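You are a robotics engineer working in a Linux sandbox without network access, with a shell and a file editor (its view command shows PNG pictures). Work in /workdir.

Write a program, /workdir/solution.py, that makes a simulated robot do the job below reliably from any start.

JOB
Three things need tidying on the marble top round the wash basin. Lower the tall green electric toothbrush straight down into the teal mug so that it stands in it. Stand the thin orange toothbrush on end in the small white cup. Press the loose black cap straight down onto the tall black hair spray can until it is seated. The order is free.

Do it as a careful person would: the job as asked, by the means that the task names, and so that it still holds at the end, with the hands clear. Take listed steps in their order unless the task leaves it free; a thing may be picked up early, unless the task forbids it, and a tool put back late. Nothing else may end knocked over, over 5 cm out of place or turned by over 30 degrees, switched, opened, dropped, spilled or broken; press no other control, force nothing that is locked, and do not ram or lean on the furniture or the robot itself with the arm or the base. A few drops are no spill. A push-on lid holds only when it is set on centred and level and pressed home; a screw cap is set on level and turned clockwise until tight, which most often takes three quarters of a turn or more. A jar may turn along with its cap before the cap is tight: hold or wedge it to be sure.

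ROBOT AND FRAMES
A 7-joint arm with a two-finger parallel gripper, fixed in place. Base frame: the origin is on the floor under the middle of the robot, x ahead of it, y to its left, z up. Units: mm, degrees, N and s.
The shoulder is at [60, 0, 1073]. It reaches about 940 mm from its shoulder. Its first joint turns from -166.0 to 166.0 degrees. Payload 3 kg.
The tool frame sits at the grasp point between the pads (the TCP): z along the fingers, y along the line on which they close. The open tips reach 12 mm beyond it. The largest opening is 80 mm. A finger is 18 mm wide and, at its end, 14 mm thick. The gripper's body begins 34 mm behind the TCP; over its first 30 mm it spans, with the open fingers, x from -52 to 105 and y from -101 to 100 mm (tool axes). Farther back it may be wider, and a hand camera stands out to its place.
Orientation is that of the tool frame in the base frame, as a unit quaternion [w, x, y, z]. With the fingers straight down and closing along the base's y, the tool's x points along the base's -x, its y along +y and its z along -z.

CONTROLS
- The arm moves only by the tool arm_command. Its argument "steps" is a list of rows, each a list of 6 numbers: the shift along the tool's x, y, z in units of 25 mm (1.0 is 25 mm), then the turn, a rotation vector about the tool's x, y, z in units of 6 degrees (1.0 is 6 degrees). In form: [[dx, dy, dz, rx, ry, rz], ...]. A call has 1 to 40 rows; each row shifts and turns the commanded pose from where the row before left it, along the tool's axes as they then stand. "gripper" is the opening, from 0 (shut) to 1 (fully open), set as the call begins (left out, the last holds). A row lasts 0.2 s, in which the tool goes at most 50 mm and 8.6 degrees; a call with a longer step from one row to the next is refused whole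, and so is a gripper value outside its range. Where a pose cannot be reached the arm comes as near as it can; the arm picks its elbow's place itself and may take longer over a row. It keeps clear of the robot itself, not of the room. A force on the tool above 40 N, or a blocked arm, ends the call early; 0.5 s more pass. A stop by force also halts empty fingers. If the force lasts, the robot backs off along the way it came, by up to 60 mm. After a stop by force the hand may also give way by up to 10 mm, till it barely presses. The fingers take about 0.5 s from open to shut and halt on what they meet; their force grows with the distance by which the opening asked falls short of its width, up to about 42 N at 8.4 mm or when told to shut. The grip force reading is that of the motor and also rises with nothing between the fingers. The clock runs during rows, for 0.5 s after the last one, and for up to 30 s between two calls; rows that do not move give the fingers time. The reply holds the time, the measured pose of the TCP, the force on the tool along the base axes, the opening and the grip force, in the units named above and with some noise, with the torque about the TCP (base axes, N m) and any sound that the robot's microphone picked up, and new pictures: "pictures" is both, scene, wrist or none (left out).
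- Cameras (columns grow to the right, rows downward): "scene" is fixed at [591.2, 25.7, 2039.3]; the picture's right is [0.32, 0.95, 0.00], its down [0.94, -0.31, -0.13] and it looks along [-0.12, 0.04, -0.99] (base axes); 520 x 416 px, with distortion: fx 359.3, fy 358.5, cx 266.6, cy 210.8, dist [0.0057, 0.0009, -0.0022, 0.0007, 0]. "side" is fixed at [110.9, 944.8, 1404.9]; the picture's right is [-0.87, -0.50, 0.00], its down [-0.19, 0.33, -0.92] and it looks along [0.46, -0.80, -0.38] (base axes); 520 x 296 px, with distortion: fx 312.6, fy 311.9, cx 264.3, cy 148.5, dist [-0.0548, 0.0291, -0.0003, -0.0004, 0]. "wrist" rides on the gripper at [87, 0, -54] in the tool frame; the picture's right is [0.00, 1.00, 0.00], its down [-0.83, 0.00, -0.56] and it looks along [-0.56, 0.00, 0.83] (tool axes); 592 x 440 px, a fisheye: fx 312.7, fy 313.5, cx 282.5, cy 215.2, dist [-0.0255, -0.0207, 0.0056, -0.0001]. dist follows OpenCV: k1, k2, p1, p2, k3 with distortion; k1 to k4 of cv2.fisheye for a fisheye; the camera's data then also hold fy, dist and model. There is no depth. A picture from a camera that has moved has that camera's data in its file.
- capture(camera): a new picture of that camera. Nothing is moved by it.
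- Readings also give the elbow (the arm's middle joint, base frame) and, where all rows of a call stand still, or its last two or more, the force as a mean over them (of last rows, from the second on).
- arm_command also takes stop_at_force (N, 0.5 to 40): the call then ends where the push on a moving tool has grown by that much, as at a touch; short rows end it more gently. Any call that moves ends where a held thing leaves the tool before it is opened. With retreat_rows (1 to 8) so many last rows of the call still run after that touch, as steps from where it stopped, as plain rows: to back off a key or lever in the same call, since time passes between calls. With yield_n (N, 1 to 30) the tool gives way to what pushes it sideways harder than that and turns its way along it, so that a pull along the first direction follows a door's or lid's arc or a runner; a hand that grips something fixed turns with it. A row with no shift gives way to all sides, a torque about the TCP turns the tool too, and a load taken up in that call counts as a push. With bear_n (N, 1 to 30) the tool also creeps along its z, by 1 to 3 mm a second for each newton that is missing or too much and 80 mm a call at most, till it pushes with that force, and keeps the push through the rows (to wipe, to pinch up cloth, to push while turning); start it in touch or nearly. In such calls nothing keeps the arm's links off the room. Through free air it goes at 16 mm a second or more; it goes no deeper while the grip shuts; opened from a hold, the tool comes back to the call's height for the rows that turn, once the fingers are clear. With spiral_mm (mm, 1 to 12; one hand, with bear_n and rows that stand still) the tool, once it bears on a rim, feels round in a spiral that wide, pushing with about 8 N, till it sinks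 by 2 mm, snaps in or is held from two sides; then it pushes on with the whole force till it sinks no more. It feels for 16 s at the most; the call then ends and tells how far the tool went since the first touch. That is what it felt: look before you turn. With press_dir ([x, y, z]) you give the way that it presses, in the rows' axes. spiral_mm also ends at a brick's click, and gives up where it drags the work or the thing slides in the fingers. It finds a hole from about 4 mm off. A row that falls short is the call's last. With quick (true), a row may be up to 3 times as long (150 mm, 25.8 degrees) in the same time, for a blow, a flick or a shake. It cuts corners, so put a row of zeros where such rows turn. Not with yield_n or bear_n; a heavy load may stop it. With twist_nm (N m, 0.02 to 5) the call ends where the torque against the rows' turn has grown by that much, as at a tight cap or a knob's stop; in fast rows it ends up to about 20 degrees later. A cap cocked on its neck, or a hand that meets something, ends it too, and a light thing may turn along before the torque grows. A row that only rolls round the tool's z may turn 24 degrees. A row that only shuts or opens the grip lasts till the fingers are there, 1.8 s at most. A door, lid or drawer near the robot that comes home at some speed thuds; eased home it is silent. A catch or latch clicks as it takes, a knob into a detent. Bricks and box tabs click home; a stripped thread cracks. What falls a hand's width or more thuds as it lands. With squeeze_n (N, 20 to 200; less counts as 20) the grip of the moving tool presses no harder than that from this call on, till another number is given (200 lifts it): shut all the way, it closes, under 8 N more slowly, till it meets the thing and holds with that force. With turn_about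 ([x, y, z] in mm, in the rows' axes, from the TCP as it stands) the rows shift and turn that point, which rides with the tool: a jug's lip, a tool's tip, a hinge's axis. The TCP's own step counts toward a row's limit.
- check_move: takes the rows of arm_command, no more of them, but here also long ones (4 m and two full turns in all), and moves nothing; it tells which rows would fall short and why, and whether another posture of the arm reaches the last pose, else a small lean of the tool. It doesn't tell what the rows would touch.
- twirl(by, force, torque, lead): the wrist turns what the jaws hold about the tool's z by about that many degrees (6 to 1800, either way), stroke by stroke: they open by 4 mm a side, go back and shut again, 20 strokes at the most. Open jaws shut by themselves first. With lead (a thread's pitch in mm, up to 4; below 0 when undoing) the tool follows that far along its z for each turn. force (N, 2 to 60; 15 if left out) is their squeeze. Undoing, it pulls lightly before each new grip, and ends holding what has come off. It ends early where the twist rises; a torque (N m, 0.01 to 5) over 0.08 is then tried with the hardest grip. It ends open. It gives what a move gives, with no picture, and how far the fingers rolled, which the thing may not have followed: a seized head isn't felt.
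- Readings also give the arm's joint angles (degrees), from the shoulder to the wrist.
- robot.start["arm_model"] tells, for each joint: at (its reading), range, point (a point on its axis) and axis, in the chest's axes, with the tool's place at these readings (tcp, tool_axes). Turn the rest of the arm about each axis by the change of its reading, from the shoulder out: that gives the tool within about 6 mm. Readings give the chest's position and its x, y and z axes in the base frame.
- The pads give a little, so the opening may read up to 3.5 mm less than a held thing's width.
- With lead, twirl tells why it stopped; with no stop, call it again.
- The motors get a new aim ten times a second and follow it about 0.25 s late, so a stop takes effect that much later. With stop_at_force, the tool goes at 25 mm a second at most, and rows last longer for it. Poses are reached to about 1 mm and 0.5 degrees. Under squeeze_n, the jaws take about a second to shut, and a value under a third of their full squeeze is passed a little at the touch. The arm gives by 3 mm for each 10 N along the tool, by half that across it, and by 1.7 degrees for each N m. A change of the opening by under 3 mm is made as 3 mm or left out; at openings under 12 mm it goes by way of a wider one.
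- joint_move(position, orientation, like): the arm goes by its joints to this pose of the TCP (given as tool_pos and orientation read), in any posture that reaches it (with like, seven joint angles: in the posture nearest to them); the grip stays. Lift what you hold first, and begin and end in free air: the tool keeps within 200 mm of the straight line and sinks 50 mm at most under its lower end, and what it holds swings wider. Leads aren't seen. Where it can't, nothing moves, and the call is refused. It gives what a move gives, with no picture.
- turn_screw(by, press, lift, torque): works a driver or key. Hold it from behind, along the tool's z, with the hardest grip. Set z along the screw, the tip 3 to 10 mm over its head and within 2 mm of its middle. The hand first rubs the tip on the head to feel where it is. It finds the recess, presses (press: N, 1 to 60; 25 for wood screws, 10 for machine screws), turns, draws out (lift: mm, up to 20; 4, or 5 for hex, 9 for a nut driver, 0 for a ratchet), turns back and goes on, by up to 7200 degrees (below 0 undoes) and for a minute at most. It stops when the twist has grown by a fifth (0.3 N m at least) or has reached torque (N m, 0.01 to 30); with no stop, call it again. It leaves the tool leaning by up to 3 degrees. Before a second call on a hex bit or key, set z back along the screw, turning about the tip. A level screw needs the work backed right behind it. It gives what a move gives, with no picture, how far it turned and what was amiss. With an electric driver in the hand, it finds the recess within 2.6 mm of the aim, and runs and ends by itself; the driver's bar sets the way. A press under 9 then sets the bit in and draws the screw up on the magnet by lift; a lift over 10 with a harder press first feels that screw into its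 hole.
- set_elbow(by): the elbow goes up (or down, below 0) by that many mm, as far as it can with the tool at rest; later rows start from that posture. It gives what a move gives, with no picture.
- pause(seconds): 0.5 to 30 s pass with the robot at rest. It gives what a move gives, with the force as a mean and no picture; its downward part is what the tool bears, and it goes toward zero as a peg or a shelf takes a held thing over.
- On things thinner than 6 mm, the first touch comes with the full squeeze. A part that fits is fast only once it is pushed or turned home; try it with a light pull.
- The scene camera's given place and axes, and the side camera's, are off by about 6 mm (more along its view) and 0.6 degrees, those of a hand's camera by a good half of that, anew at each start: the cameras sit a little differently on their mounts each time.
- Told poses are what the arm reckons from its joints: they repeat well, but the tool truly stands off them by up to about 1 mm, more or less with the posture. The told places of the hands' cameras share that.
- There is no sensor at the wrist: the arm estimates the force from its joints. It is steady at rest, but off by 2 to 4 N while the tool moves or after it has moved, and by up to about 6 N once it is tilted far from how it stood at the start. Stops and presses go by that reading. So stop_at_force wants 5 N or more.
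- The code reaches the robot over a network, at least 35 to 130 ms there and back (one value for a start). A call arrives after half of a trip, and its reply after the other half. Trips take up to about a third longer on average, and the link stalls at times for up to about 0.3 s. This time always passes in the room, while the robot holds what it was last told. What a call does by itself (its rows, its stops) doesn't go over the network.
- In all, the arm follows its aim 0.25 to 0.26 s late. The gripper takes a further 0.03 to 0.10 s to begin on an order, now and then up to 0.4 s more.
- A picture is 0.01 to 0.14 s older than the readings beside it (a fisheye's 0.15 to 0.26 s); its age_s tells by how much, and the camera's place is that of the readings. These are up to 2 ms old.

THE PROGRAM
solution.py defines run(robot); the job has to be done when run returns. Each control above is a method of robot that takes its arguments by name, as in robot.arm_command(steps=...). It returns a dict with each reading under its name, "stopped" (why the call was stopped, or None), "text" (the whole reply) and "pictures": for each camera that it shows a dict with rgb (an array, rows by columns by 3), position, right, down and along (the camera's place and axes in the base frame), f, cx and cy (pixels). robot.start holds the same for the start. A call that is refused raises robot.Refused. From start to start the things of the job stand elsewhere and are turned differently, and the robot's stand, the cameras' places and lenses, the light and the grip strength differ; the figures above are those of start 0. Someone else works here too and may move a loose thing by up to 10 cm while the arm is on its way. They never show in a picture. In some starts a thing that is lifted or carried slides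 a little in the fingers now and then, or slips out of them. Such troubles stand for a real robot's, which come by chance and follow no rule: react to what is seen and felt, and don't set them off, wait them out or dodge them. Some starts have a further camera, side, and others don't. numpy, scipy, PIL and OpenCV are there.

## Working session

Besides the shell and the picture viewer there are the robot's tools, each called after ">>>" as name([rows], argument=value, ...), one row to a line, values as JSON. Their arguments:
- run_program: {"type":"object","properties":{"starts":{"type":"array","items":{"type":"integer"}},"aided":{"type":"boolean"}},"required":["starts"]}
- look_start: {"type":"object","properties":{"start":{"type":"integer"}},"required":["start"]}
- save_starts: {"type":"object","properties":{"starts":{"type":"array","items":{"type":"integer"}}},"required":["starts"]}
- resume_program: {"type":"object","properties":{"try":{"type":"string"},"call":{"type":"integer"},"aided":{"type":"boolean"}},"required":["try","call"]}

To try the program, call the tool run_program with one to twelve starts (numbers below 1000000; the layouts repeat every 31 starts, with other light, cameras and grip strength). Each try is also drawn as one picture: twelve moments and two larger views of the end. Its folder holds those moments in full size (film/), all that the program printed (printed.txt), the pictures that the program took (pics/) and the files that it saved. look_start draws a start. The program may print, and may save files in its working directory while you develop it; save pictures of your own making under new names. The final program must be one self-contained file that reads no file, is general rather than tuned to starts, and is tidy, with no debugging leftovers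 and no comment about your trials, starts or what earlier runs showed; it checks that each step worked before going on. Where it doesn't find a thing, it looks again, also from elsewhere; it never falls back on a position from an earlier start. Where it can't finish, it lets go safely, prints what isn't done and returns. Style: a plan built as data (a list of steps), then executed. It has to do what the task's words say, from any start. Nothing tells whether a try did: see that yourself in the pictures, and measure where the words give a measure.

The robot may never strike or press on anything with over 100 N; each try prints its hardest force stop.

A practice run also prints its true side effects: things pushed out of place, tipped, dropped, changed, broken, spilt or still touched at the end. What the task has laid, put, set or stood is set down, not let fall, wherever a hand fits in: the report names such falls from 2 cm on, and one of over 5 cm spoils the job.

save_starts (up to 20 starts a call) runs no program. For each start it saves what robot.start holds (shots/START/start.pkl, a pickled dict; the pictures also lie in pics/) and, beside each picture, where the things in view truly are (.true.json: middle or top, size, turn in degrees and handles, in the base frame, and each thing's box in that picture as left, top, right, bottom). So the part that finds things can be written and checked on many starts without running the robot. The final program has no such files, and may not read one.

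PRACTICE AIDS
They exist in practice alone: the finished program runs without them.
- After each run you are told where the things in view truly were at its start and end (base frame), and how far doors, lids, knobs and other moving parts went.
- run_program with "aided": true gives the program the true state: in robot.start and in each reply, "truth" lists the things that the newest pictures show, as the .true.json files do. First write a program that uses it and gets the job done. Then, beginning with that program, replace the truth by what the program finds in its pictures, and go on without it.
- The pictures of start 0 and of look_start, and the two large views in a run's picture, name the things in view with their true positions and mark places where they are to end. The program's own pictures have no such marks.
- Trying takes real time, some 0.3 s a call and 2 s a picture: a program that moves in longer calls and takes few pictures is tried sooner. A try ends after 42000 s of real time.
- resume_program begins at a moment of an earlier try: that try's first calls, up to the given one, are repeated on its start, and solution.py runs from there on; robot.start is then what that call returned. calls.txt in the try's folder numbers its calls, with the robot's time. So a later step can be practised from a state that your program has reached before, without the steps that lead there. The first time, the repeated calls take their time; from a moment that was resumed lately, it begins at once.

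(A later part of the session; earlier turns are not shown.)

```bash
cd /workdir && cat build.sh && wc -l src/*.py && cat src/10_base.py src/20_camera.py src/25_room.py
```

```text
#!/bin/bash
cd /workdir
python3 - "$1" <<'P'
import glob,sys
s='\n\n\n'.join(open(f).read().strip('\n') for f in sorted(glob.glob('src/*.py')))+'\n'
open('dev/sol.py','w').write(s)
if sys.argv[1]: s+='\n\n'+open('dev/wrap.py').read()+('' if sys.argv[1]=='dev' else open(sys.argv[1]).read())
open('solution.py','w').write(s)
P
  214 src/10_base.py
  108 src/20_camera.py
  114 src/25_room.py
  155 src/30_vision.py
  192 src/35_tracker.py
   56 src/40_chain.py
   91 src/45_space.py
  293 src/50_planner.py
   62 src/60_arm.py
  447 src/70_skills.py
 1732 total
"""Tidy the wash basin: electric toothbrush into the mug, thin toothbrush into the cup, cap onto the can.

Lengths are in mm, angles in degrees, and places in the robot's base frame unless said otherwise.
"""
import itertools
from collections import namedtuple
from contextlib import contextmanager
from dataclasses import dataclass, replace

import cv2
import numpy as np
from scipy.ndimage import map_coordinates
from scipy.optimize import least_squares
from scipy.sparse.csgraph import dijkstra
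from scipy.spatial.transform import Rotation

UP = np.array([0.0, 0.0, 1.0])


class Trouble(Exception):
    """An attempt cannot go on as planned."""


class Lost(Trouble):
    """A thing has been looked for everywhere in vain."""


# ---------------------------------------------------------------- geometry

def unit(v):
    return v / np.maximum(np.linalg.norm(v, axis=-1, keepdims=True), 1e-9)


def turn(vector):
    """Rotation matrix of a rotation vector in degrees."""
    return Rotation.from_rotvec(np.asarray(vector, float), degrees=True).as_matrix()


def turn_vector(rot):
    return Rotation.from_matrix(rot).as_rotvec(degrees=True)


def turn_between(a, b):
    """The smallest rotation that takes direction a to direction b; the nudge picks one if they are opposite."""
    normal = np.cross(a, b + 1e-7)
    return turn(unit(normal) * np.degrees(np.arctan2(np.linalg.norm(normal), a @ b)))


def angle_between(a, b):
    return float(np.degrees(np.arccos(np.clip(unit(a) @ unit(b), -1, 1))))


def heading(degrees):
    a = np.radians(degrees)
    return np.stack([np.cos(a), np.sin(a), np.zeros_like(a)], -1)


def bearing(v):
    return float(np.degrees(np.arctan2(v[1], v[0])))


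def hand_turn(azimuth, tilt, camera_ahead):
    """Tool axes with the fingers tilted from straight down towards the azimuth, closing level."""
    sides = 1.0 if camera_ahead else -1.0
    return turn([0, 0, azimuth]) @ turn([0, -tilt, 0]) @ np.diag([sides, -sides, -1.0])


class Pose(namedtuple("Pose", "pos rot")):
    def shifted(self, by):
        return Pose(self.pos + by, self.rot)

    def backed(self, distance):
        return self.shifted(-distance * self.rot[:, 2])

    def towards(self, other, share):
        swing = turn(share * turn_vector(self.rot.T @ other.rot))
        return Pose(self.pos + share * (other.pos - self.pos), self.rot @ swing)

    def gap(self, other):
        return float(np.linalg.norm(other.pos - self.pos)), float(np.linalg.norm(turn_vector(self.rot.T @ other.rot)))


# ---------------------------------------------------------------- the things

# A piece of a turned solid between two heights along its axis. The cue names the colour that tells it from
# what is around it. Its edges are the Sides, the Foot ring, the Top ring or a whole Ring; f and t bound a label.
# A part may count only if the thing is lying or if it is not, and may stand proud of the axis towards the camera.
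Part = namedtuple("Part", "h0 r0 h1 r1 cue edges lying proud", defaults=(None, 0))
# The bulk lists cylinders (h0, h1, radius) that contain the thing; up to the core it has its first part's colour.
Model = namedtuple("Model", "name height core rest_height bulk parts")

ELECTRIC = Model("electric toothbrush", 218, 135, 14.5, ((0, 141, 15), (141, 190, 5), (190, 218, 16)), (
    Part(0, 14.2, 100, 14.5, "green", "SF"), Part(100, 14.5, 139, 11.8, "green", "ST"),
    Part(146, 4.6, 190, 3.8, "pale", "S")))
BRUSH = Model("orange toothbrush", 180, 130, 5, ((0, 150, 6), (150, 180, 9)), (
    Part(1, 3, 10, 5.9, "orange", "SF"), Part(10, 5.9, 102, 5.9, "orange", "S"),
    Part(102, 6.0, 140, 3.1, "orange", "S"), Part(140, 3.1, 150, 4.6, "orange", "S"),
    Part(150, 4.2, 180, 4.2, "orange", "ST", False), Part(153, 5, 177, 5, "pale", "f", True, 9)))
MUG = Model("teal mug", 95, 90, 31, ((0, 95, 35),), (Part(0, 27.3, 95, 33.5, "teal", "SFT"),))
CUP = Model("white cup", 70, 70, 28, ((0, 70, 30),), (
    Part(70, 30, 70, 30, "pale", "R"), Part(30, 27, 70, 29.5, "pale", "S"), Part(70, 27, 70, 27, "hollow", "R")))
CAN = Model("spray can", 198, 160, 23.5, ((0, 175, 24), (175, 198, 12)), (
    Part(0, 22.7, 170, 22.7, "black", "SFT"), Part(170.7, 18.5, 170.7, 18.5, "bright", "R"),
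    Part(186, 7, 198, 7, "bright", "ST")))
CAP = Model("black cap", 40, 35, 24, ((0, 40, 24),), (Part(0, 23.7, 40, 23.5, "black", "SFT"),))
SOAP = Model("soap dispenser", 188, 70, 30, ((0, 140, 40), (140, 188, 30)), (Part(15, 27, 90, 29, "blue", "SFT"),))
GEL = Model("shower gel", 197, 95, 27, ((0, 165, 43), (165, 197, 20)), (
    Part(58, 28, 90, 28, "olive", "ft"), Part(178, 18, 194, 18, "pale", "ST")))
SHAMPOO = Model("shampoo", 166, 160, 22, ((0, 135, 36), (135, 166, 20)), (Part(135, 17, 164, 17, "navy", "SFT"),))
ROSE = Model("rose water", 88, 68, 14, ((0, 88, 17),), (Part(55, 13, 70, 13, "pink", "SF"),))
VESSEL_FLOOR = 4.0
CAP_SEAT = 170.0


@dataclass(frozen=True)
class Thing:
    """A model at a place: the middle of its foot and the direction from there to its top."""
    model: Model
    foot: np.ndarray
    axis: np.ndarray

    def at(self, height):
        return self.foot + np.multiply.outer(height, self.axis)

    @property
    def tilt(self):
        return angle_between(self.axis, UP)

    @property
    def is_lying(self):
        return 45 < self.tilt < 135

    def rings(self, grow=0.0):
        """For each cylinder of the bulk, points round both its ends."""
        spokes = heading(np.arange(0, 360, 30.0)) @ turn_between(UP, self.axis).T
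        return [(self.at(np.array([h0, h1]))[:, None] + (r + grow) * spokes).reshape(-1, 3) for h0, h1, r in self.model.bulk]

    def seen_from(self, pose):
        return replace(self, foot=(self.foot - pose.pos) @ pose.rot, axis=self.axis @ pose.rot)

    def carried_by(self, pose):
        return replace(self, foot=pose.pos + pose.rot @ self.foot, axis=pose.rot @ self.axis)

    def shifted(self, by):
        return replace(self, foot=self.foot + by)

    def offset(self, other):
        """The largest shift of either end between two places of the same thing."""
        ends = np.array([0.0, self.model.height])
        return float(np.linalg.norm(self.at(ends) - other.at(ends), axis=1).max())


# ---------------------------------------------------------------- the vanity

COUNTER = 880.0
RIM_HEIGHT = 13.0
BASIN = np.array([235.0, 278.0])
RIM = np.array([227.0, 267.0])
BOWL_MIDDLE, BOWL = np.array([-25.0, 0.0]), np.array([158.0, 212.0])
# Heights in the bowl: of its wall by the share of the way out, and of its floor by the distance from the plug.
BOWL_WALL = ((0.6, 0.7, 0.97, 1.0, 1.01), (-140, -107, -35, -10, 13))
PLUG, BOWL_FLOOR = np.array([17.0, 0.0]), ((17, 21, 200), (-120, -133, -96))
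TAP_MIDDLE, TAP_HALF = np.array([120.0, -10.0, 40.0]), np.array([80.0, 22.0, 55.0])
SIDE_WALLS, MIRROR_FRAME = 570.0, 274.0
BACK_EDGE = 288.0
SEALANT = 292.5
COUNTER_HALF_WIDTH = 480.0
WING_FRONT = -97.0


def ellipse_distance(xy, half_axes):
    """Signed distance from an ellipse about the origin, good near its edge."""
    k = np.linalg.norm(xy / half_axes, axis=-1)
    return k * (k - 1) / np.maximum(np.linalg.norm(xy / half_axes ** 2, axis=-1), 1e-9)


class Vanity:
    """The wash stand's own frame: origin on the counter level mid-basin, x towards the mirror."""

    def __init__(self, x, y, yaw):
        self.origin, self.yaw, self.rot = np.array([x, y, COUNTER]), yaw, turn([0, 0, yaw])

    def local(self, points):
        return (points - self.origin) @ self.rot

    def world(self, points):
        return np.asarray(points, float) @ self.rot.T + self.origin

    @staticmethod
    def edge_margin(p):
        """How far inside the counter's outline local points lie."""
        front = np.maximum(p[..., 0] - WING_FRONT, -ellipse_distance(p[..., :2] - [60, 0], np.array([350.0, 385.0])))
        return np.minimum(np.minimum(BACK_EDGE - p[..., 0], COUNTER_HALF_WIDTH - np.abs(p[..., 1])), front)

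    @staticmethod
    def surface(p):
        """The height of the marble, the basin's rim or its bowl under local points."""
        wall = np.interp(np.linalg.norm((p[..., :2] - BOWL_MIDDLE) / BOWL, axis=-1), *BOWL_WALL)
        floor = np.interp(np.linalg.norm(p[..., :2] - PLUG, axis=-1), *BOWL_FLOOR)
        return np.where(np.linalg.norm(p[..., :2] / RIM, axis=-1) < 1, np.maximum(wall, floor), 0.0)

    def height(self, points):
        """How high points of the base frame are above what lies under them."""
        p = self.local(points)
        return p[..., 2] - self.surface(p)

    def marble_margin(self, p):
        return np.minimum(self.edge_margin(p), ellipse_distance(p[..., :2], RIM))

    def spots(self, step, basin_too=False):
        """A grid of places on the marble."""
        x, y = np.meshgrid(np.arange(-300, BACK_EDGE, step), np.arange(-COUNTER_HALF_WIDTH, COUNTER_HALF_WIDTH, step))
        p = np.stack([x.ravel(), y.ravel(), np.zeros(x.size)], -1)
        return self.world(p[(self.edge_margin(p) if basin_too else self.marble_margin(p)) > 0])
# ---------------------------------------------------------------- the hand and its camera

def box(x, y, z):
    return np.array(list(itertools.product(x, y, z)), float)


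def finger_pieces(opening):
    """The fingers as convex pieces in the tool frame."""
    w = opening / 2
    tip = box((-9, 9), (w, w + 14), (-9, 12))
    shank = np.vstack([box((-9, 9), (w, w + 14), [-9]), box((-10, 10), (w + 8, w + 27), [-34])])
    return [piece * [1, side, 1] for piece in (tip, shank) for side in (1, -1)]


PALM = [box((-19, 21), (y, y + 20), (-34, -60)) for y in range(-100, 100, 20)]
PADS = np.array([[3.0, 43.6, 0.4], [3.0, -43.6, 0.4]])


def ramp(value, low, high):
    return np.clip((value - low) / (high - low), 0, 1)


def hue(red, blue, reach):
    return lambda light, r, b: ramp(np.hypot(r - red, b - blue) / reach, 1.0, 0.2)


# How much a pixel looks like a colour, from its log brightness and its log red and blue against green,
# all taken relative to the white of the basin.
CUES = {
    "green": hue(-0.33, -0.14, 0.36), "teal": hue(-0.72, -0.03, 0.68), "orange": hue(0.47, -0.62, 0.6),
    "pale": hue(0.0, 0.0, 0.15), "blue": hue(-0.7, 0.3, 0.7), "olive": hue(-0.03, -0.45, 0.3),
    "navy": hue(-0.15, 0.3, 0.3), "pink": hue(0.45, 0.15, 0.4),
    "black": lambda light, r, b: ramp(light, -0.35, -2.05) * ramp(r, -0.3, -0.15) * 2,
    "light": lambda light, r, b: light,
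    "hollow": lambda light, r, b: ramp(light, 0.2, -1.2) * 2.5,
    "bright": lambda light, r, b: ramp(light, -1.2, 0.0) * hue(0.0, -0.03, 0.4)(light, r, b),
    "cool": lambda light, r, b: np.clip(b - r, -0.4, 0.4) * 6,
}


class Eye:
    """What is known of the hand camera: the error of its mount, and how white looks in it."""

    def __init__(self):
        self.mount_error, self.white = np.zeros(6), np.full(3, 5.0)


class View:
    """A picture of the hand camera. Pixels that show the hand read as NaN."""
    FIELD = 1.03

    def __init__(self, eye, picture, tool, opening):
        self.eye, self.tool, self.load = eye, tool, None
        axes = np.array([picture["right"], picture["down"], picture["along"]], float).T
        self.told = Pose(np.array(picture["position"], float), Rotation.from_matrix(axes).as_matrix())
        self.focus, self.centre = np.array([picture["f"], picture["fy"]]), np.array([picture["cx"], picture["cy"]])
        self.lens = np.array([1.0, *picture["dist"][:4]])[::-1]
        self.colour = np.log(cv2.GaussianBlur(np.asarray(picture["rgb"], np.float32), (0, 0), 0.7) + 6)
        self.remount()
        hand = np.zeros(self.colour.shape[:2], np.uint8)
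        for piece in finger_pieces(opening) + PALM:
            self.paint(hand, tool.pos + piece @ tool.rot.T, 1)
        self.hidden = cv2.dilate(hand, np.ones((11, 11))) > 0

    def remount(self):
        error = self.eye.mount_error
        self.pos = self.told.pos + self.told.rot @ error[:3]
        self.rot, self.cues = self.told.rot @ turn(error[3:]), {}

    def project(self, points, field=FIELD):
        q = (points - self.pos) @ self.rot
        off = np.hypot(q[..., 0], q[..., 1]) + 1e-9
        angle = np.arctan2(off, q[..., 2])
        scale = np.where(angle < field, angle * np.polyval(self.lens, np.minimum(angle, 1.2) ** 2) / off, np.nan)
        return self.centre + self.focus * q[..., :2] * scale[..., None]

    def rays(self, pixels):
        q = (pixels - self.centre) / self.focus
        bent = np.linalg.norm(q, axis=-1, keepdims=True)
        angle = bent
        for _ in range(8):
            angle = bent / np.polyval(self.lens, np.minimum(angle, 1.2) ** 2)
        return np.concatenate([unit(q) * np.sin(angle), np.cos(angle)], -1) @ self.rot.T

    def on_counter(self, pixels):
        rays = self.rays(pixels)
        return self.pos + rays * (COUNTER - self.pos[2]) / rays[..., 2:]

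    def pixel_size(self, points):
        return np.linalg.norm(points - self.pos, axis=-1) / self.focus[0]

    def paint(self, image, points, value):
        pixels = self.project(points, field=1.5)
        pixels = pixels[np.isfinite(pixels[:, 0])]
        if len(pixels) > 2:
            cv2.fillConvexPoly(image, cv2.convexHull(pixels.round().astype(np.int32)), value)

    def cue(self, name):
        if name not in self.cues:
            c = (self.colour - self.eye.white).astype(np.float32)
            image = CUES[name](c.mean(2), c[..., 0] - c[..., 1], c[..., 2] - c[..., 1])
            self.cues[name] = np.where(self.hidden, np.nan, image)
        return self.cues[name]

    def read(self, image, points, order=1):
        """An image's values where points show in it."""
        pixels = np.nan_to_num(self.project(points), nan=-9.0)
        return map_coordinates(image, [pixels[..., 1], pixels[..., 0]], order=order, cval=np.nan)
# ---------------------------------------------------------------- finding the vanity, calibrating the camera

def basin_ring(grow, height):
    t = np.linspace(0, 2 * np.pi, 90, endpoint=False)
    return np.column_stack([(BASIN + grow) * heading(np.degrees(t))[:, :2], np.full(len(t), height)])


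def vanity_score(views, places, width):
    """How clearly the basin's edge and the sealant along the back show, for places (x, y, yaw) of the vanity."""
    rot = turn(np.outer(places[:, 2], UP))
    origin = np.column_stack([places[:, :2], np.full(len(places), COUNTER)])[:, None]
    line = np.array([[SEALANT, y, 3.0] for y in np.linspace(-420, 460, 45)])
    across, score = np.array([width, 0, 0]), 0.0
    for view in views:
        def cool(points):
            return view.read(view.cue("cool"), origin + points @ rot.transpose(0, 2, 1))
        edge = cool(basin_ring(-width, 6)) - cool(basin_ring(width, 6))
        ridge = cool(line) - np.maximum(cool(line + across + [4, 0, 0]), cool(line - across - [4, 0, 0]))
        score += np.nansum(np.clip(edge, -0.3, 0.7), 1) + np.nansum(np.clip(ridge, 0, 0.7), 1)
    return score / len(views) / 90


def refine_vanity(views, vanity):
    place = np.array([*vanity.origin[:2], vanity.yaw])
    around = box((-1, 0, 1), (-1, 0, 1), (-0.3, 0, 0.3))
    for step, width in ((8, 12), (4, 7), (2, 4), (1, 3), (0.4, 3)):
        for _ in range(8):
            places = place + step * around
            scores = vanity_score(views, places, width)
            place = places[scores.argmax()]
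    return Vanity(*place), scores.max()


def find_vanity(view):
    """The vanity in a picture from above, or None."""
    ahead = bearing(view.pos + 400 * view.rot[:, 2])
    places = box(np.arange(350, 750, 20), np.arange(-400, 400, 20), ahead + np.arange(-75, 76, 15))
    places[:, :2] = places[:, :2] @ turn([0, 0, ahead])[:2, :2].T
    best = places[np.argsort(-vanity_score([view], places, 18))[:5]]
    vanity, score = max((refine_vanity([view], Vanity(*place)) for place in best), key=lambda found: found[1])
    return vanity if score > 0.25 else None


def basin_white(views, vanity):
    ring = vanity.world(basin_ring(-35, RIM_HEIGHT))
    return np.array([np.nanmedian([v.read(v.colour[..., c], ring) for v in views]) for c in range(3)])


def marble_matches(views, vanity, slack):
    """Pixels of pairs of views that show the same vein of the marble, as (view, view, pixels, pixels)."""
    step, half = 1.5, 14
    x, y = np.meshgrid(np.arange(-290, BACK_EDGE, step), np.arange(-480, 480, step), indexing="ij")
    local = np.stack([x, y, 0 * x], -1)
    points, maps = vanity.world(local), []
    for view in views:
        grey = view.read(np.where(view.hidden, np.nan, view.colour.mean(2)), points)
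        steep = unit(view.pos - points)[..., 2] > 0.45
        usable = np.isfinite(grey) & steep & (view.pixel_size(points) < 2.2) & (vanity.marble_margin(local) > 12)
        grey = np.nan_to_num(grey, nan=5.0).astype(np.float32)
        veins = cv2.GaussianBlur(grey, (0, 0), 0.6) - cv2.GaussianBlur(grey, (0, 0), 4)
        maps.append((veins, cv2.erode(usable.astype(np.uint8), np.ones((2 * half - 3,) * 2)) > 0))
    matches, wide = [], half + slack
    for a, b in itertools.combinations(range(len(views)), 2):
        found = []
        for i, j in 8 * np.argwhere((maps[a][1] & maps[b][1])[wide:-wide:8, wide:-wide:8]) + wide:
            fit = cv2.matchTemplate(maps[b][0][i - wide:i + wide + 1, j - wide:j + wide + 1],
                                    maps[a][0][i - half:i + half + 1, j - half:j + half + 1], cv2.TM_CCOEFF_NORMED)
            u, v = np.unravel_index(fit.argmax(), fit.shape)
            if fit[u, v] > 0.7 and 0 < min(u, v) and max(u, v) < 2 * slack:
                shift = np.array([u + vertex(*fit[u - 1:u + 2, v]) - slack, v + vertex(*fit[u, v - 1:v + 2]) - slack, 0])
                found.append((views[a].project(points[i, j]), views[b].project(points[i, j] + vanity.rot @ shift * step)))
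        if found:
            matches.append((views[a], views[b], *np.array(found).transpose(1, 0, 2)))
    return matches


def vertex(before, peak, after):
    """Where the parabola through three equally spaced values has its top, from the middle one."""
    return 0.5 * (before - after) / np.minimum(before - 2 * peak + after, -1e-9)


def pad_guess(view):
    return view.project(view.tool.pos + PADS @ view.tool.rot.T)


def pad_pixels(views):
    """Where the middles of the two black finger pads show in views taken with the hand wide open, or None."""
    light, middles = np.exp(np.max([view.colour.mean(2) for view in views], 0)), []
    for u, v in pad_guess(views[0]).round().astype(int):
        dark, bright = (np.median(light[v - r:v + r, u - r:u + r]) for r in (6, 50))
        black = (light < dark + 0.35 * (bright - dark)).astype(np.uint8)
        _, labels, stats, centres = cv2.connectedComponentsWithStats(black, connectivity=4)
        if not 1600 < stats[labels[v, u], cv2.CC_STAT_AREA] < 2900:
            return None
        middles.append(centres[labels[v, u]])
    return np.array(middles)


def calibrate(eye, views, vanity):
    """Corrects the camera's mount so that all views agree on the marble's veins and show the pads where they are."""
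    def disagreement(error):
        eye.mount_error = error
        for view in views:
            view.remount()
        gaps = np.concatenate([[0], *((a.on_counter(in_a) - b.on_counter(in_b))[:, :2].ravel()
                                      for a, b, in_a, in_b in matches)])
        veins = np.sign(gaps) * np.sqrt(np.log1p((6 * gaps / slack) ** 2) / len(gaps))
        marks = [] if pads is None else np.ravel(pad_guess(views[0]) - pads)
        return np.concatenate([2 * slack * veins, np.multiply(5, marks), error / [8, 8, 8, 1, 1, 1]])

    pads = pad_pixels(views)
    for slack in (11, 4):
        matches = marble_matches(views, vanity, slack)
        disagreement(least_squares(disagreement, eye.mount_error).x)
```

```bash
cd /workdir && cat src/70_skills.py
```

```text
# ---------------------------------------------------------------- doing the work

# A job: the thing to move, how high above its seat it hovers, and how it is finished there.
Job = namedtuple("Job", "words item hover finish")

# Where the hand camera looks from, in the vanity's frame: the TCP, and the fingers' azimuth, tilt and camera side.
LEFT_LOOKOUTS = (((20, 250, 300), 20, 0, False), ((-20, 190, 290), 50, 45, True))
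RIGHT_LOOKOUTS = (((0, -170, 290), -45, 45, True), ((20, -250, 300), -15, 0, False))
OTHER_LOOKOUTS = (((-120, 0, 300), 0, 10, False), ((-130, 340, 300), 0, 30, True), ((90, 130, 300), 90, 40, True),
                  ((90, -110, 300), -90, 40, True), ((-130, -330, 300), 0, 30, True))
# Stands for whatever may be on the counter, as long as that has not been looked at.
UNKNOWN = Model("unknown", 225, 0, 0, ((0, 225, 560),), ())
# The cap snaps on only within a few mm of the can's middle; it is tried so much farther ahead each time.
CAP_SHIFTS = (3, -6, 3)
ATTEMPTS, REPEATS = 12, 3


class Tidier:
    def __init__(self, robot):
        self.arm, self.tracker, self.planner, self.view = Arm(robot), None, None, None
        self.hold, self.rest, self.shifted = None, None, False
        self.off_centre, self.cap_shifts = False, itertools.cycle(CAP_SHIFTS)

    # ---- getting about and looking

    def travel(self, pose, near=None):
        """Through free air to a pose, in the posture nearest to the given one or else in the best."""
        if near is None:
            q, cost = self.planner.reach([pose], np.zeros((1, 0, 3)), self.planner.space(), self.arm.q)
            good = np.isfinite(cost)
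        else:
            q, good = self.arm.chain.solve(pose.pos[None], pose.rot[None], near[None], 20, 0)
        if not good[0]:
            raise Trouble("a pose is out of reach")
        self.arm.swing(self.planner.route(self.arm.q, q[0], hand_balls(self.arm.opening), self.hold and self.hold.thing))

    def rise(self):
        """Straight up until the hand is above the tallest things, as far as the arm can."""
        pose = self.arm.pose
        lowest = (carried(hand_balls(80), pose.pos[None], pose.rot[None])[0] @ [0, 0, 1, -1]).min()
        height = COUNTER + UNKNOWN.height + 15 - lowest
        if height > 0:
            q, _ = self.arm.chain.solve(pose.pos[None] + height * UP, pose.rot[None], self.arm.q[None], 20, 0)
            self.travel(self.arm.chain.pose(q[0]), q[0])

    def picture(self):
        """A new view, in which what the fingers hold is checked."""
        self.view = self.arm.look()
        if self.hold:
            self.check_grip()
            self.shifted = self.shifted or self.hold.has_shifted(self.view, self.arm.opening)
            self.view.load = self.hold.thing.carried_by(self.view.tool)
        return self.view

    def near_the_hand(self):
        return [model for model in filter(self.tracker.knows, NEEDED)
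                if np.linalg.norm((self.tracker.things[model].foot - self.arm.pose.pos)[:2]) < 300]

    def look(self, *closely):
        """Looks whether everything near the hand is still in its place, and measures the named things anew."""
        view, tracker = self.picture(), self.tracker
        for model in self.near_the_hand():
            covered = model in tracker.delivered or model is CAN and CAP in tracker.delivered
            if not covered and not tracker.follow(model, view, model in closely):
                tracker.doubted |= {model} | {item for item in tracker.delivered if SEATS[item][0] is model}
                raise Trouble(f"the {model.name} is no longer where it was")

    def look_from(self, lookouts):
        vanity, views = self.tracker.vanity, []
        for place, azimuth, tilt, camera_ahead in lookouts:
            try:
                self.travel(Pose(vanity.world(place), hand_turn(vanity.yaw + azimuth, tilt, camera_ahead)))
                views.append(self.picture())
            except Trouble as trouble:
                print(f"skipping a view: {trouble}")
        return views

    def look_for(self, models, lookouts, views=()):
        """Looks from one place after another until two views or more show each of the things."""
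        tracker = self.tracker
        for lookout in lookouts:
            if not all(map(tracker.knows, models)):
                views = [*views, *self.look_from([lookout])]
                for model in models if len(views) > 1 else ():
                    if not tracker.knows(model) and not tracker.find(model, views) and len(views) > 2:
                        tracker.find(model, views[-2:])

    def look_again(self, models, near):
        """Rises clear of whatever may have come to stand below and finds the things anew, beginning near a place."""
        self.rise()
        tracker = self.tracker
        for model in models:
            tracker.things.pop(model, None)
        if not self.hold:
            self.arm.grip(80)
            self.planner.things = {UNKNOWN: Thing(UNKNOWN, tracker.vanity.origin, UP)}
        this, other = (LEFT_LOOKOUTS, RIGHT_LOOKOUTS)[::1 if tracker.vanity.local(near)[1] > 0 else -1]
        try:
            self.look_for(models, this + OTHER_LOOKOUTS + other)
        finally:
            self.planner.things = tracker.things

    def find_the_vanity(self):
        chain = self.arm.chain
        self.arm.grip(80)
        for azimuth, radius in ((0, 270), (-40, 270), (40, 270), (0, 350), (-85, 270), (85, 270)):
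            pose = Pose(chain.shoulder + radius * heading(azimuth) + 280 * UP, hand_turn(azimuth, 0, False))
            q, _ = chain.solve(pose.pos[None], pose.rot[None], np.array([[azimuth, -30, 0, 110, 0, 90, 0.0]]), 40, 25)
            self.arm.swing(q)
            view = self.arm.look()
            vanity = find_vanity(view)
            if vanity:
                return vanity, view
        raise Trouble("the wash basin is nowhere to be seen")

    def survey(self):
        """Finds the vanity, calibrates the camera on its marble and finds the things on it."""
        vanity, overview = self.find_the_vanity()
        self.tracker = Tracker(vanity)
        self.planner = Planner(self.arm.chain, vanity, {UNKNOWN: Thing(UNKNOWN, vanity.origin, UP)})
        views = [overview] + self.look_from(RIGHT_LOOKOUTS[::-1] + LEFT_LOOKOUTS[::-1])
        self.arm.eye.white = basin_white(views, vanity)
        calibrate(self.arm.eye, views, vanity)
        self.tracker.vanity = self.planner.vanity = refine_vanity(views, vanity)[0]
        for model in 2 * (NEEDED + BYSTANDERS):
            self.tracker.find(model, views)
        self.look_for(NEEDED, OTHER_LOOKOUTS, views)
        self.planner.things = self.tracker.things

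    @contextmanager
    def close_in(self):
        """Work near the things: after any trouble the hand goes back to where it began."""
        way_out = self.arm.aim
        try:
            yield
        except Trouble:
            self.arm.glide(way_out, step=10)
            raise

    def feel(self, target, step=5.0):
        """A move that is to touch nothing. If it does, a thing in the fingers may not be where it is taken to be."""
        if not self.arm.glide(target, step, stop_at_force=8) and self.arm.pose.gap(target)[0] > 3.5:
            if self.hold:
                self.shifted = True
                self.tracker.doubted.add(SEATS[self.hold.model][0])
            raise Trouble("something is in the hand's way")

    # ---- taking a thing up

    def pose_at(self, pose, thing):
        """A pose that was planned for a thing, kept up with the latest measure of that thing's place."""
        now = self.tracker.things[thing.model]
        if now.offset(thing) > 25:
            raise Trouble(f"the {thing.model.name} lies otherwise than it seemed")
        rot = turn_between(thing.axis, now.axis)
        return Pose(now.foot + rot @ (pose.pos - thing.foot), rot @ pose.rot)

    def touch(self, thing, press):
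        """Sets the shut fingertips down on a thing."""
        self.arm.grip(0, squeeze_n=200)
        self.travel(press.pose.shifted(STANDOFF * UP), press.q)
        with self.close_in():
            for height in (35, 13):
                self.look(thing.model)
                self.feel(self.pose_at(press.pose, thing).shifted(height * UP))
            self.look(thing.model)
            if self.arm.glide(self.pose_at(press.pose, thing).shifted(-7 * UP), 1.5, stop_at_force=6):
                self.tracker.doubted.add(thing.model)
                raise Trouble(f"the fingers did not meet the {thing.model.name}")

    def drag(self, thing, press, shift):
        """Slides a lying thing over the marble under the light press of the shut fingers."""
        self.touch(thing, press)
        pressed = self.arm.pose.shifted(-1.5 * UP)
        self.arm.glide(pressed, pressing=True)
        self.arm.glide(pressed.shifted(shift), step=6, pressing=True, stop_at_force=12)
        self.arm.glide(self.arm.aim.shifted(STANDOFF * UP))
        self.look_again([thing.model], thing.foot + shift)

    def take(self, thing, pick):
        """Closes in on the thing with a look at each stage, grips it and lifts it."""
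        self.arm.grip(pick.opening)
        self.travel(pick.pose.backed(STANDOFF), pick.q)
        with self.close_in():
            for distance in (35, 0):
                self.look(thing.model)
                self.feel(self.pose_at(pick.pose, thing).backed(distance))
            self.look(thing.model)
            self.arm.grip(0, squeeze_n=HOLDS[thing.model].squeezes[thing.is_lying])
            narrowest, widest = HOLDS[thing.model].widths
            if not narrowest < self.arm.opening < widest:
                self.arm.grip(pick.opening)
                self.tracker.doubted.add(thing.model)
                raise Trouble(f"the fingers missed the {thing.model.name}")
        self.tracker.delivered.discard(thing.model)
        self.hold = Hold(self.tracker.things.pop(thing.model), self.picture(), self.arm.opening)
        self.rest, self.shifted = pick._replace(pose=self.arm.aim, q=self.arm.q), False
        self.arm.glide(self.arm.aim.shifted(LIFT * UP), step=8)
        self.picture()
        self.check_hold()

    def move(self, thing, pick, rest):
        """Takes a thing up and sets it down elsewhere on the marble."""
        self.take(thing, pick)
        self.rest = next(iter(self.planner.places(self.hold.thing, rest, LIFT, self.arm.q)), self.rest)
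        self.put_down()

    def fetch(self, job):
        """Takes the job's thing up; one that is badly placed for that is first slid aside or set down elsewhere."""
        for changes_left in (3, 2, 1, 0):
            self.require(job)
            thing = self.tracker.things[job.item]
            task = thing, self.tracker.goal(job.item), job.hover, self.arm.q
            pick, slide, detour = self.planner.transfer(*task), None, None
            # Only on the level is the cap's place known well enough for it to meet the can.
            unsure = job.item is CAP and self.tracker.evidence[CAP][1] is LOOSE
            if changes_left and (unsure or not pick):
                detour, rest = self.planner.restage(*task)
            if changes_left and not (unsure and detour) and (not pick or job.item is BRUSH and pick.cost > 3.5):
                limit = pick.cost + changes_left - 2 if pick else detour.cost if detour else 24
                slide = self.planner.drag(*task, limit)
            if slide:
                self.drag(thing, *slide)
            elif detour:
                self.move(thing, detour, rest)
            elif pick:
                return self.take(thing, pick)
            else:
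                break
        self.tracker.doubted.add(job.item)
        raise Trouble(f"there is no room to grasp the {job.item.name}")

    def check_grip(self):
        if self.arm.opening < 3:
            name, self.hold = self.hold.model.name, None
            self.tracker.doubted |= set(self.near_the_hand())
            raise Trouble(f"the {name} slipped out of the fingers")

    def check_hold(self):
        if self.shifted:
            raise Trouble(f"the {self.hold.model.name} has shifted in the fingers")

    # ---- putting it in its place

    def vantage(self, job, hover, q):
        """The nearest pose to the hover from which the fingers and their load leave the target in plain view."""
        target = self.tracker.things[SEATS[job.item][0]]
        sight, best = Sight([self.view], target.model, []), (hover, 0.0)
        for pose in self.planner.vantages(hover, q, self.hold.thing):
            shown = sight.judge(target.seen_from(pose).carried_by(self.view.tool))[1]
            if shown > best[1] + 0.05:
                best = pose, shown
            if shown > 0.75:
                break
        return best[0]

    def steer(self, job, height, step=5.0):
        """Looks at the target and the hold, then brings the held thing upright and centred so high above its seat."""
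        self.look(SEATS[job.item][0])
        self.check_hold()
        self.feel(setting(self.hold.thing, self.tracker.goal(job.item), self.arm.aim.rot).shifted(height * UP), step)

    def deliver(self, job):
        places = self.planner.places(self.hold.thing, self.tracker.goal(job.item), job.hover, self.arm.q)
        if not places:
            self.put_down()
            raise Trouble(f"the {job.item.name} cannot be set in its place the way it is held")
        place = places[0]
        self.travel(self.vantage(job, place.pose.shifted(job.hover * UP), place.q), place.q)
        with self.close_in():
            self.steer(job, job.hover, step=10)
        with self.close_in():
            job.finish(self, job)
        self.tracker.delivered.add(job.item)
        self.let_go(place.opening)

    def lower_in(self, job):
        """Straight down into the vessel until its floor is felt."""
        vessel = SEATS[job.item][0]
        depth = vessel.height - VESSEL_FLOOR
        self.steer(job, depth + 10)
        self.steer(job, depth - 30)
        floor = self.arm.aim.shifted((30 - depth) * UP)
        if job.item is BRUSH:
            # Should it tip, it tips towards its bristles, which face the hand: there the rim is to be near.
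            floor = floor.shifted(-8 * unit(floor.rot[:, 2] * [1, 1, 0]))
        beyond = np.clip(floor.pos[2] - COUNTER - vessel.height - 18, 10, 25)
        if self.arm.glide(floor.shifted(8 * UP), 5, stop_at_force=6):
            if self.arm.glide(floor.shifted(-beyond * UP), 1.5, stop_at_force=6):
                self.shifted = True
                self.tracker.doubted.add(vessel)
                raise Trouble(f"the floor of the {vessel.name} was not felt")

    def press_on(self, job):
        """Straight down onto the can, and on until the cap snaps home."""
        self.steer(job, 34)
        self.steer(job, 12)
        trim = (self.tracker.goal(CAP).foot - self.hold.thing.carried_by(self.arm.pose).foot) * [1, 1, 0]
        if self.off_centre:
            trim += next(self.cap_shifts) * unit((self.arm.pose.pos - self.view.pos) * [1, 1, 0])
        self.feel(self.arm.aim.shifted(trim))
        seat, self.off_centre, self.arm.snapped = self.arm.aim.shifted(-12 * UP), False, False
        self.arm.glide(seat.shifted(-8 * UP), 1.2, stop_at_force=6)
        if self.arm.pose.pos[2] > seat.pos[2] + 8 and not self.arm.snapped:
            self.shifted = True
            raise Trouble("the cap met the can too early")
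        self.push()

    def push(self):
        """Harder and harder down until a snap is heard, the force is ample or the fingers slide; then eases off."""
        top = self.arm.pose.pos[2]
        for _ in range(12):
            if self.arm.snapped or self.arm.force[2] > 30 or self.arm.pose.pos[2] < top - 4:
                break
            self.arm.glide(self.arm.aim.shifted(-2 * UP), 1.0, pressing=True)
        self.arm.glide(self.arm.aim.shifted((self.arm.pose.pos[2] - self.arm.aim.pos[2]) * UP))

    def press_home(self):
        """Pushes a cap that sits loose on the can home with the fingertips."""
        cap = self.tracker.things[CAP]
        press = self.planner.press([cap.at(CAP.height)], 0 * UP, self.planner.space(without=[CAP, CAN]), self.arm.q)
        if not press:
            raise Trouble("there is no room to press on the cap")
        self.touch(cap, press)
        self.push()
        self.arm.glide(self.arm.aim.shifted(STANDOFF * UP))
        self.off_centre = not self.arm.snapped

    def let_go(self, opening):
        thing, self.hold = self.hold.thing.carried_by(self.arm.pose), None
        self.arm.grip(opening)
        self.tracker.things[thing.model] = thing
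        self.tracker.doubted.add(thing.model)
        self.arm.glide(self.arm.aim.backed(RETREAT), step=8)

    def put_down(self):
        """Sets the held thing down by touch: where it was taken from, unless another place has been chosen."""
        model, rest = self.hold.model, self.rest
        above = rest.pose.shifted(LIFT * UP)
        if max(self.arm.aim.gap(above)) > 4:
            sag = HOLDS[model].sag if self.shifted and model is ELECTRIC else 0.0
            self.arm.glide(self.arm.aim.shifted(sag * UP), step=8)
            self.travel(above.shifted(sag * UP), rest.q)
            self.check_grip()
            self.arm.glide(above, 5, stop_at_force=6)
        if not self.arm.stopped:
            self.arm.glide(rest.pose.shifted(-10 * UP), 2.5, stop_at_force=6)
        slide = self.arm.pose.pos[2] - rest.pose.pos[2]
        if model is ELECTRIC and slide > 45:
            # Its bristles may rest on a finger: the loosened fingers go down the neck before they part.
            self.arm.grip(14)
            self.arm.glide(self.arm.aim.shifted((35 - slide) * UP), 2.5, stop_at_force=6)
        self.let_go(rest.opening)

    # ---- whole jobs

    def require(self, job):
        """Finds the things that are in doubt, and those of the job if they are not known."""
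        tracker, target = self.tracker, SEATS[job.item][0]
        wanted = [target] if self.hold else [target, job.item]
        missing = [model for model in NEEDED if model in tracker.doubted or model in wanted and not tracker.knows(model)]
        if missing:
            near = next((tracker.things[m].foot for m in missing + wanted if m in tracker.things), self.arm.pose.pos)
            self.look_again(missing, near)
        for model in wanted:
            if not tracker.knows(model):
                raise Lost(f"the {model.name} is nowhere to be seen")

    def is_done(self, job):
        return bool(self.tracker) and self.tracker.is_seated(job.item) and (job.item is not CAP or self.arm.snapped)

    def attempt(self, job):
        if self.hold:
            self.picture()
            if self.shifted:
                self.put_down()
        self.require(job)
        if not self.tracker.is_seated(job.item) or job.item is CAP and self.off_centre:
            if not self.hold:
                self.fetch(job)
            self.deliver(job)
            if job.item is not CAP:
                self.tracker.doubted.add(SEATS[job.item][0])
        elif not self.is_done(job):
            self.press_home()
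            self.tracker.doubted.add(CAP)
        self.require(job)

    def perform(self, job):
        troubles = []
        for _ in range(ATTEMPTS):
            if self.is_done(job):
                break
            try:
                self.attempt(job)
            except (Trouble, self.arm.robot.Refused) as trouble:
                print(f"{job.words}: {trouble}")
                troubles.append(str(trouble))
                if isinstance(trouble, Lost) or troubles[-REPEATS:] == REPEATS * troubles[-1:]:
                    break
        if self.hold:
            self.put_down()

    def straighten(self, job):
        """A toothbrush that has tipped across its vessel is stood up anew, provided it is easy to take."""
        tracker = self.tracker
        for _ in range(2):
            thing = tracker.things.get(job.item)
            if not tracker.is_seated(job.item) or thing.tilt < 19:
                break
            if self.planner.transfer(thing, tracker.goal(job.item), job.hover, self.arm.q, 9):
                tracker.delivered.discard(job.item)
                self.perform(job)

    def review(self):
        """Looks once more at the toothbrushes, which were left alone while the hand worked elsewhere."""
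        models = [model for model in (MUG, ELECTRIC, CUP, BRUSH) if model in self.tracker.things]
        if models:
            self.look_again(models, self.tracker.things[models[0]].foot)


JOBS = (
    Job("stand the electric toothbrush in the mug", ELECTRIC, 165, Tidier.lower_in),
    Job("stand the orange toothbrush in the cup", BRUSH, 115, Tidier.lower_in),
    Job("press the cap onto the spray can", CAP, 50, Tidier.press_on),
)
PLAN = [
    (Tidier.survey,),
    *((Tidier.perform, job) for job in JOBS),
    (Tidier.straighten, JOBS[1]),
    (Tidier.review,),
    *((Tidier.perform, job) for job in JOBS),
    (Tidier.rise,),
]


def run(robot):
    tidier = Tidier(robot)
    for step, *arguments in PLAN:
        try:
            step(tidier, *arguments)
        except (Trouble, robot.Refused) as trouble:
            print(f"{step.__name__}: {trouble}")
            if step is Tidier.survey or tidier.hold:
                break
    for job in JOBS:
        print(("done: " if tidier.is_done(job) else "NOT done: ") + job.words)
```

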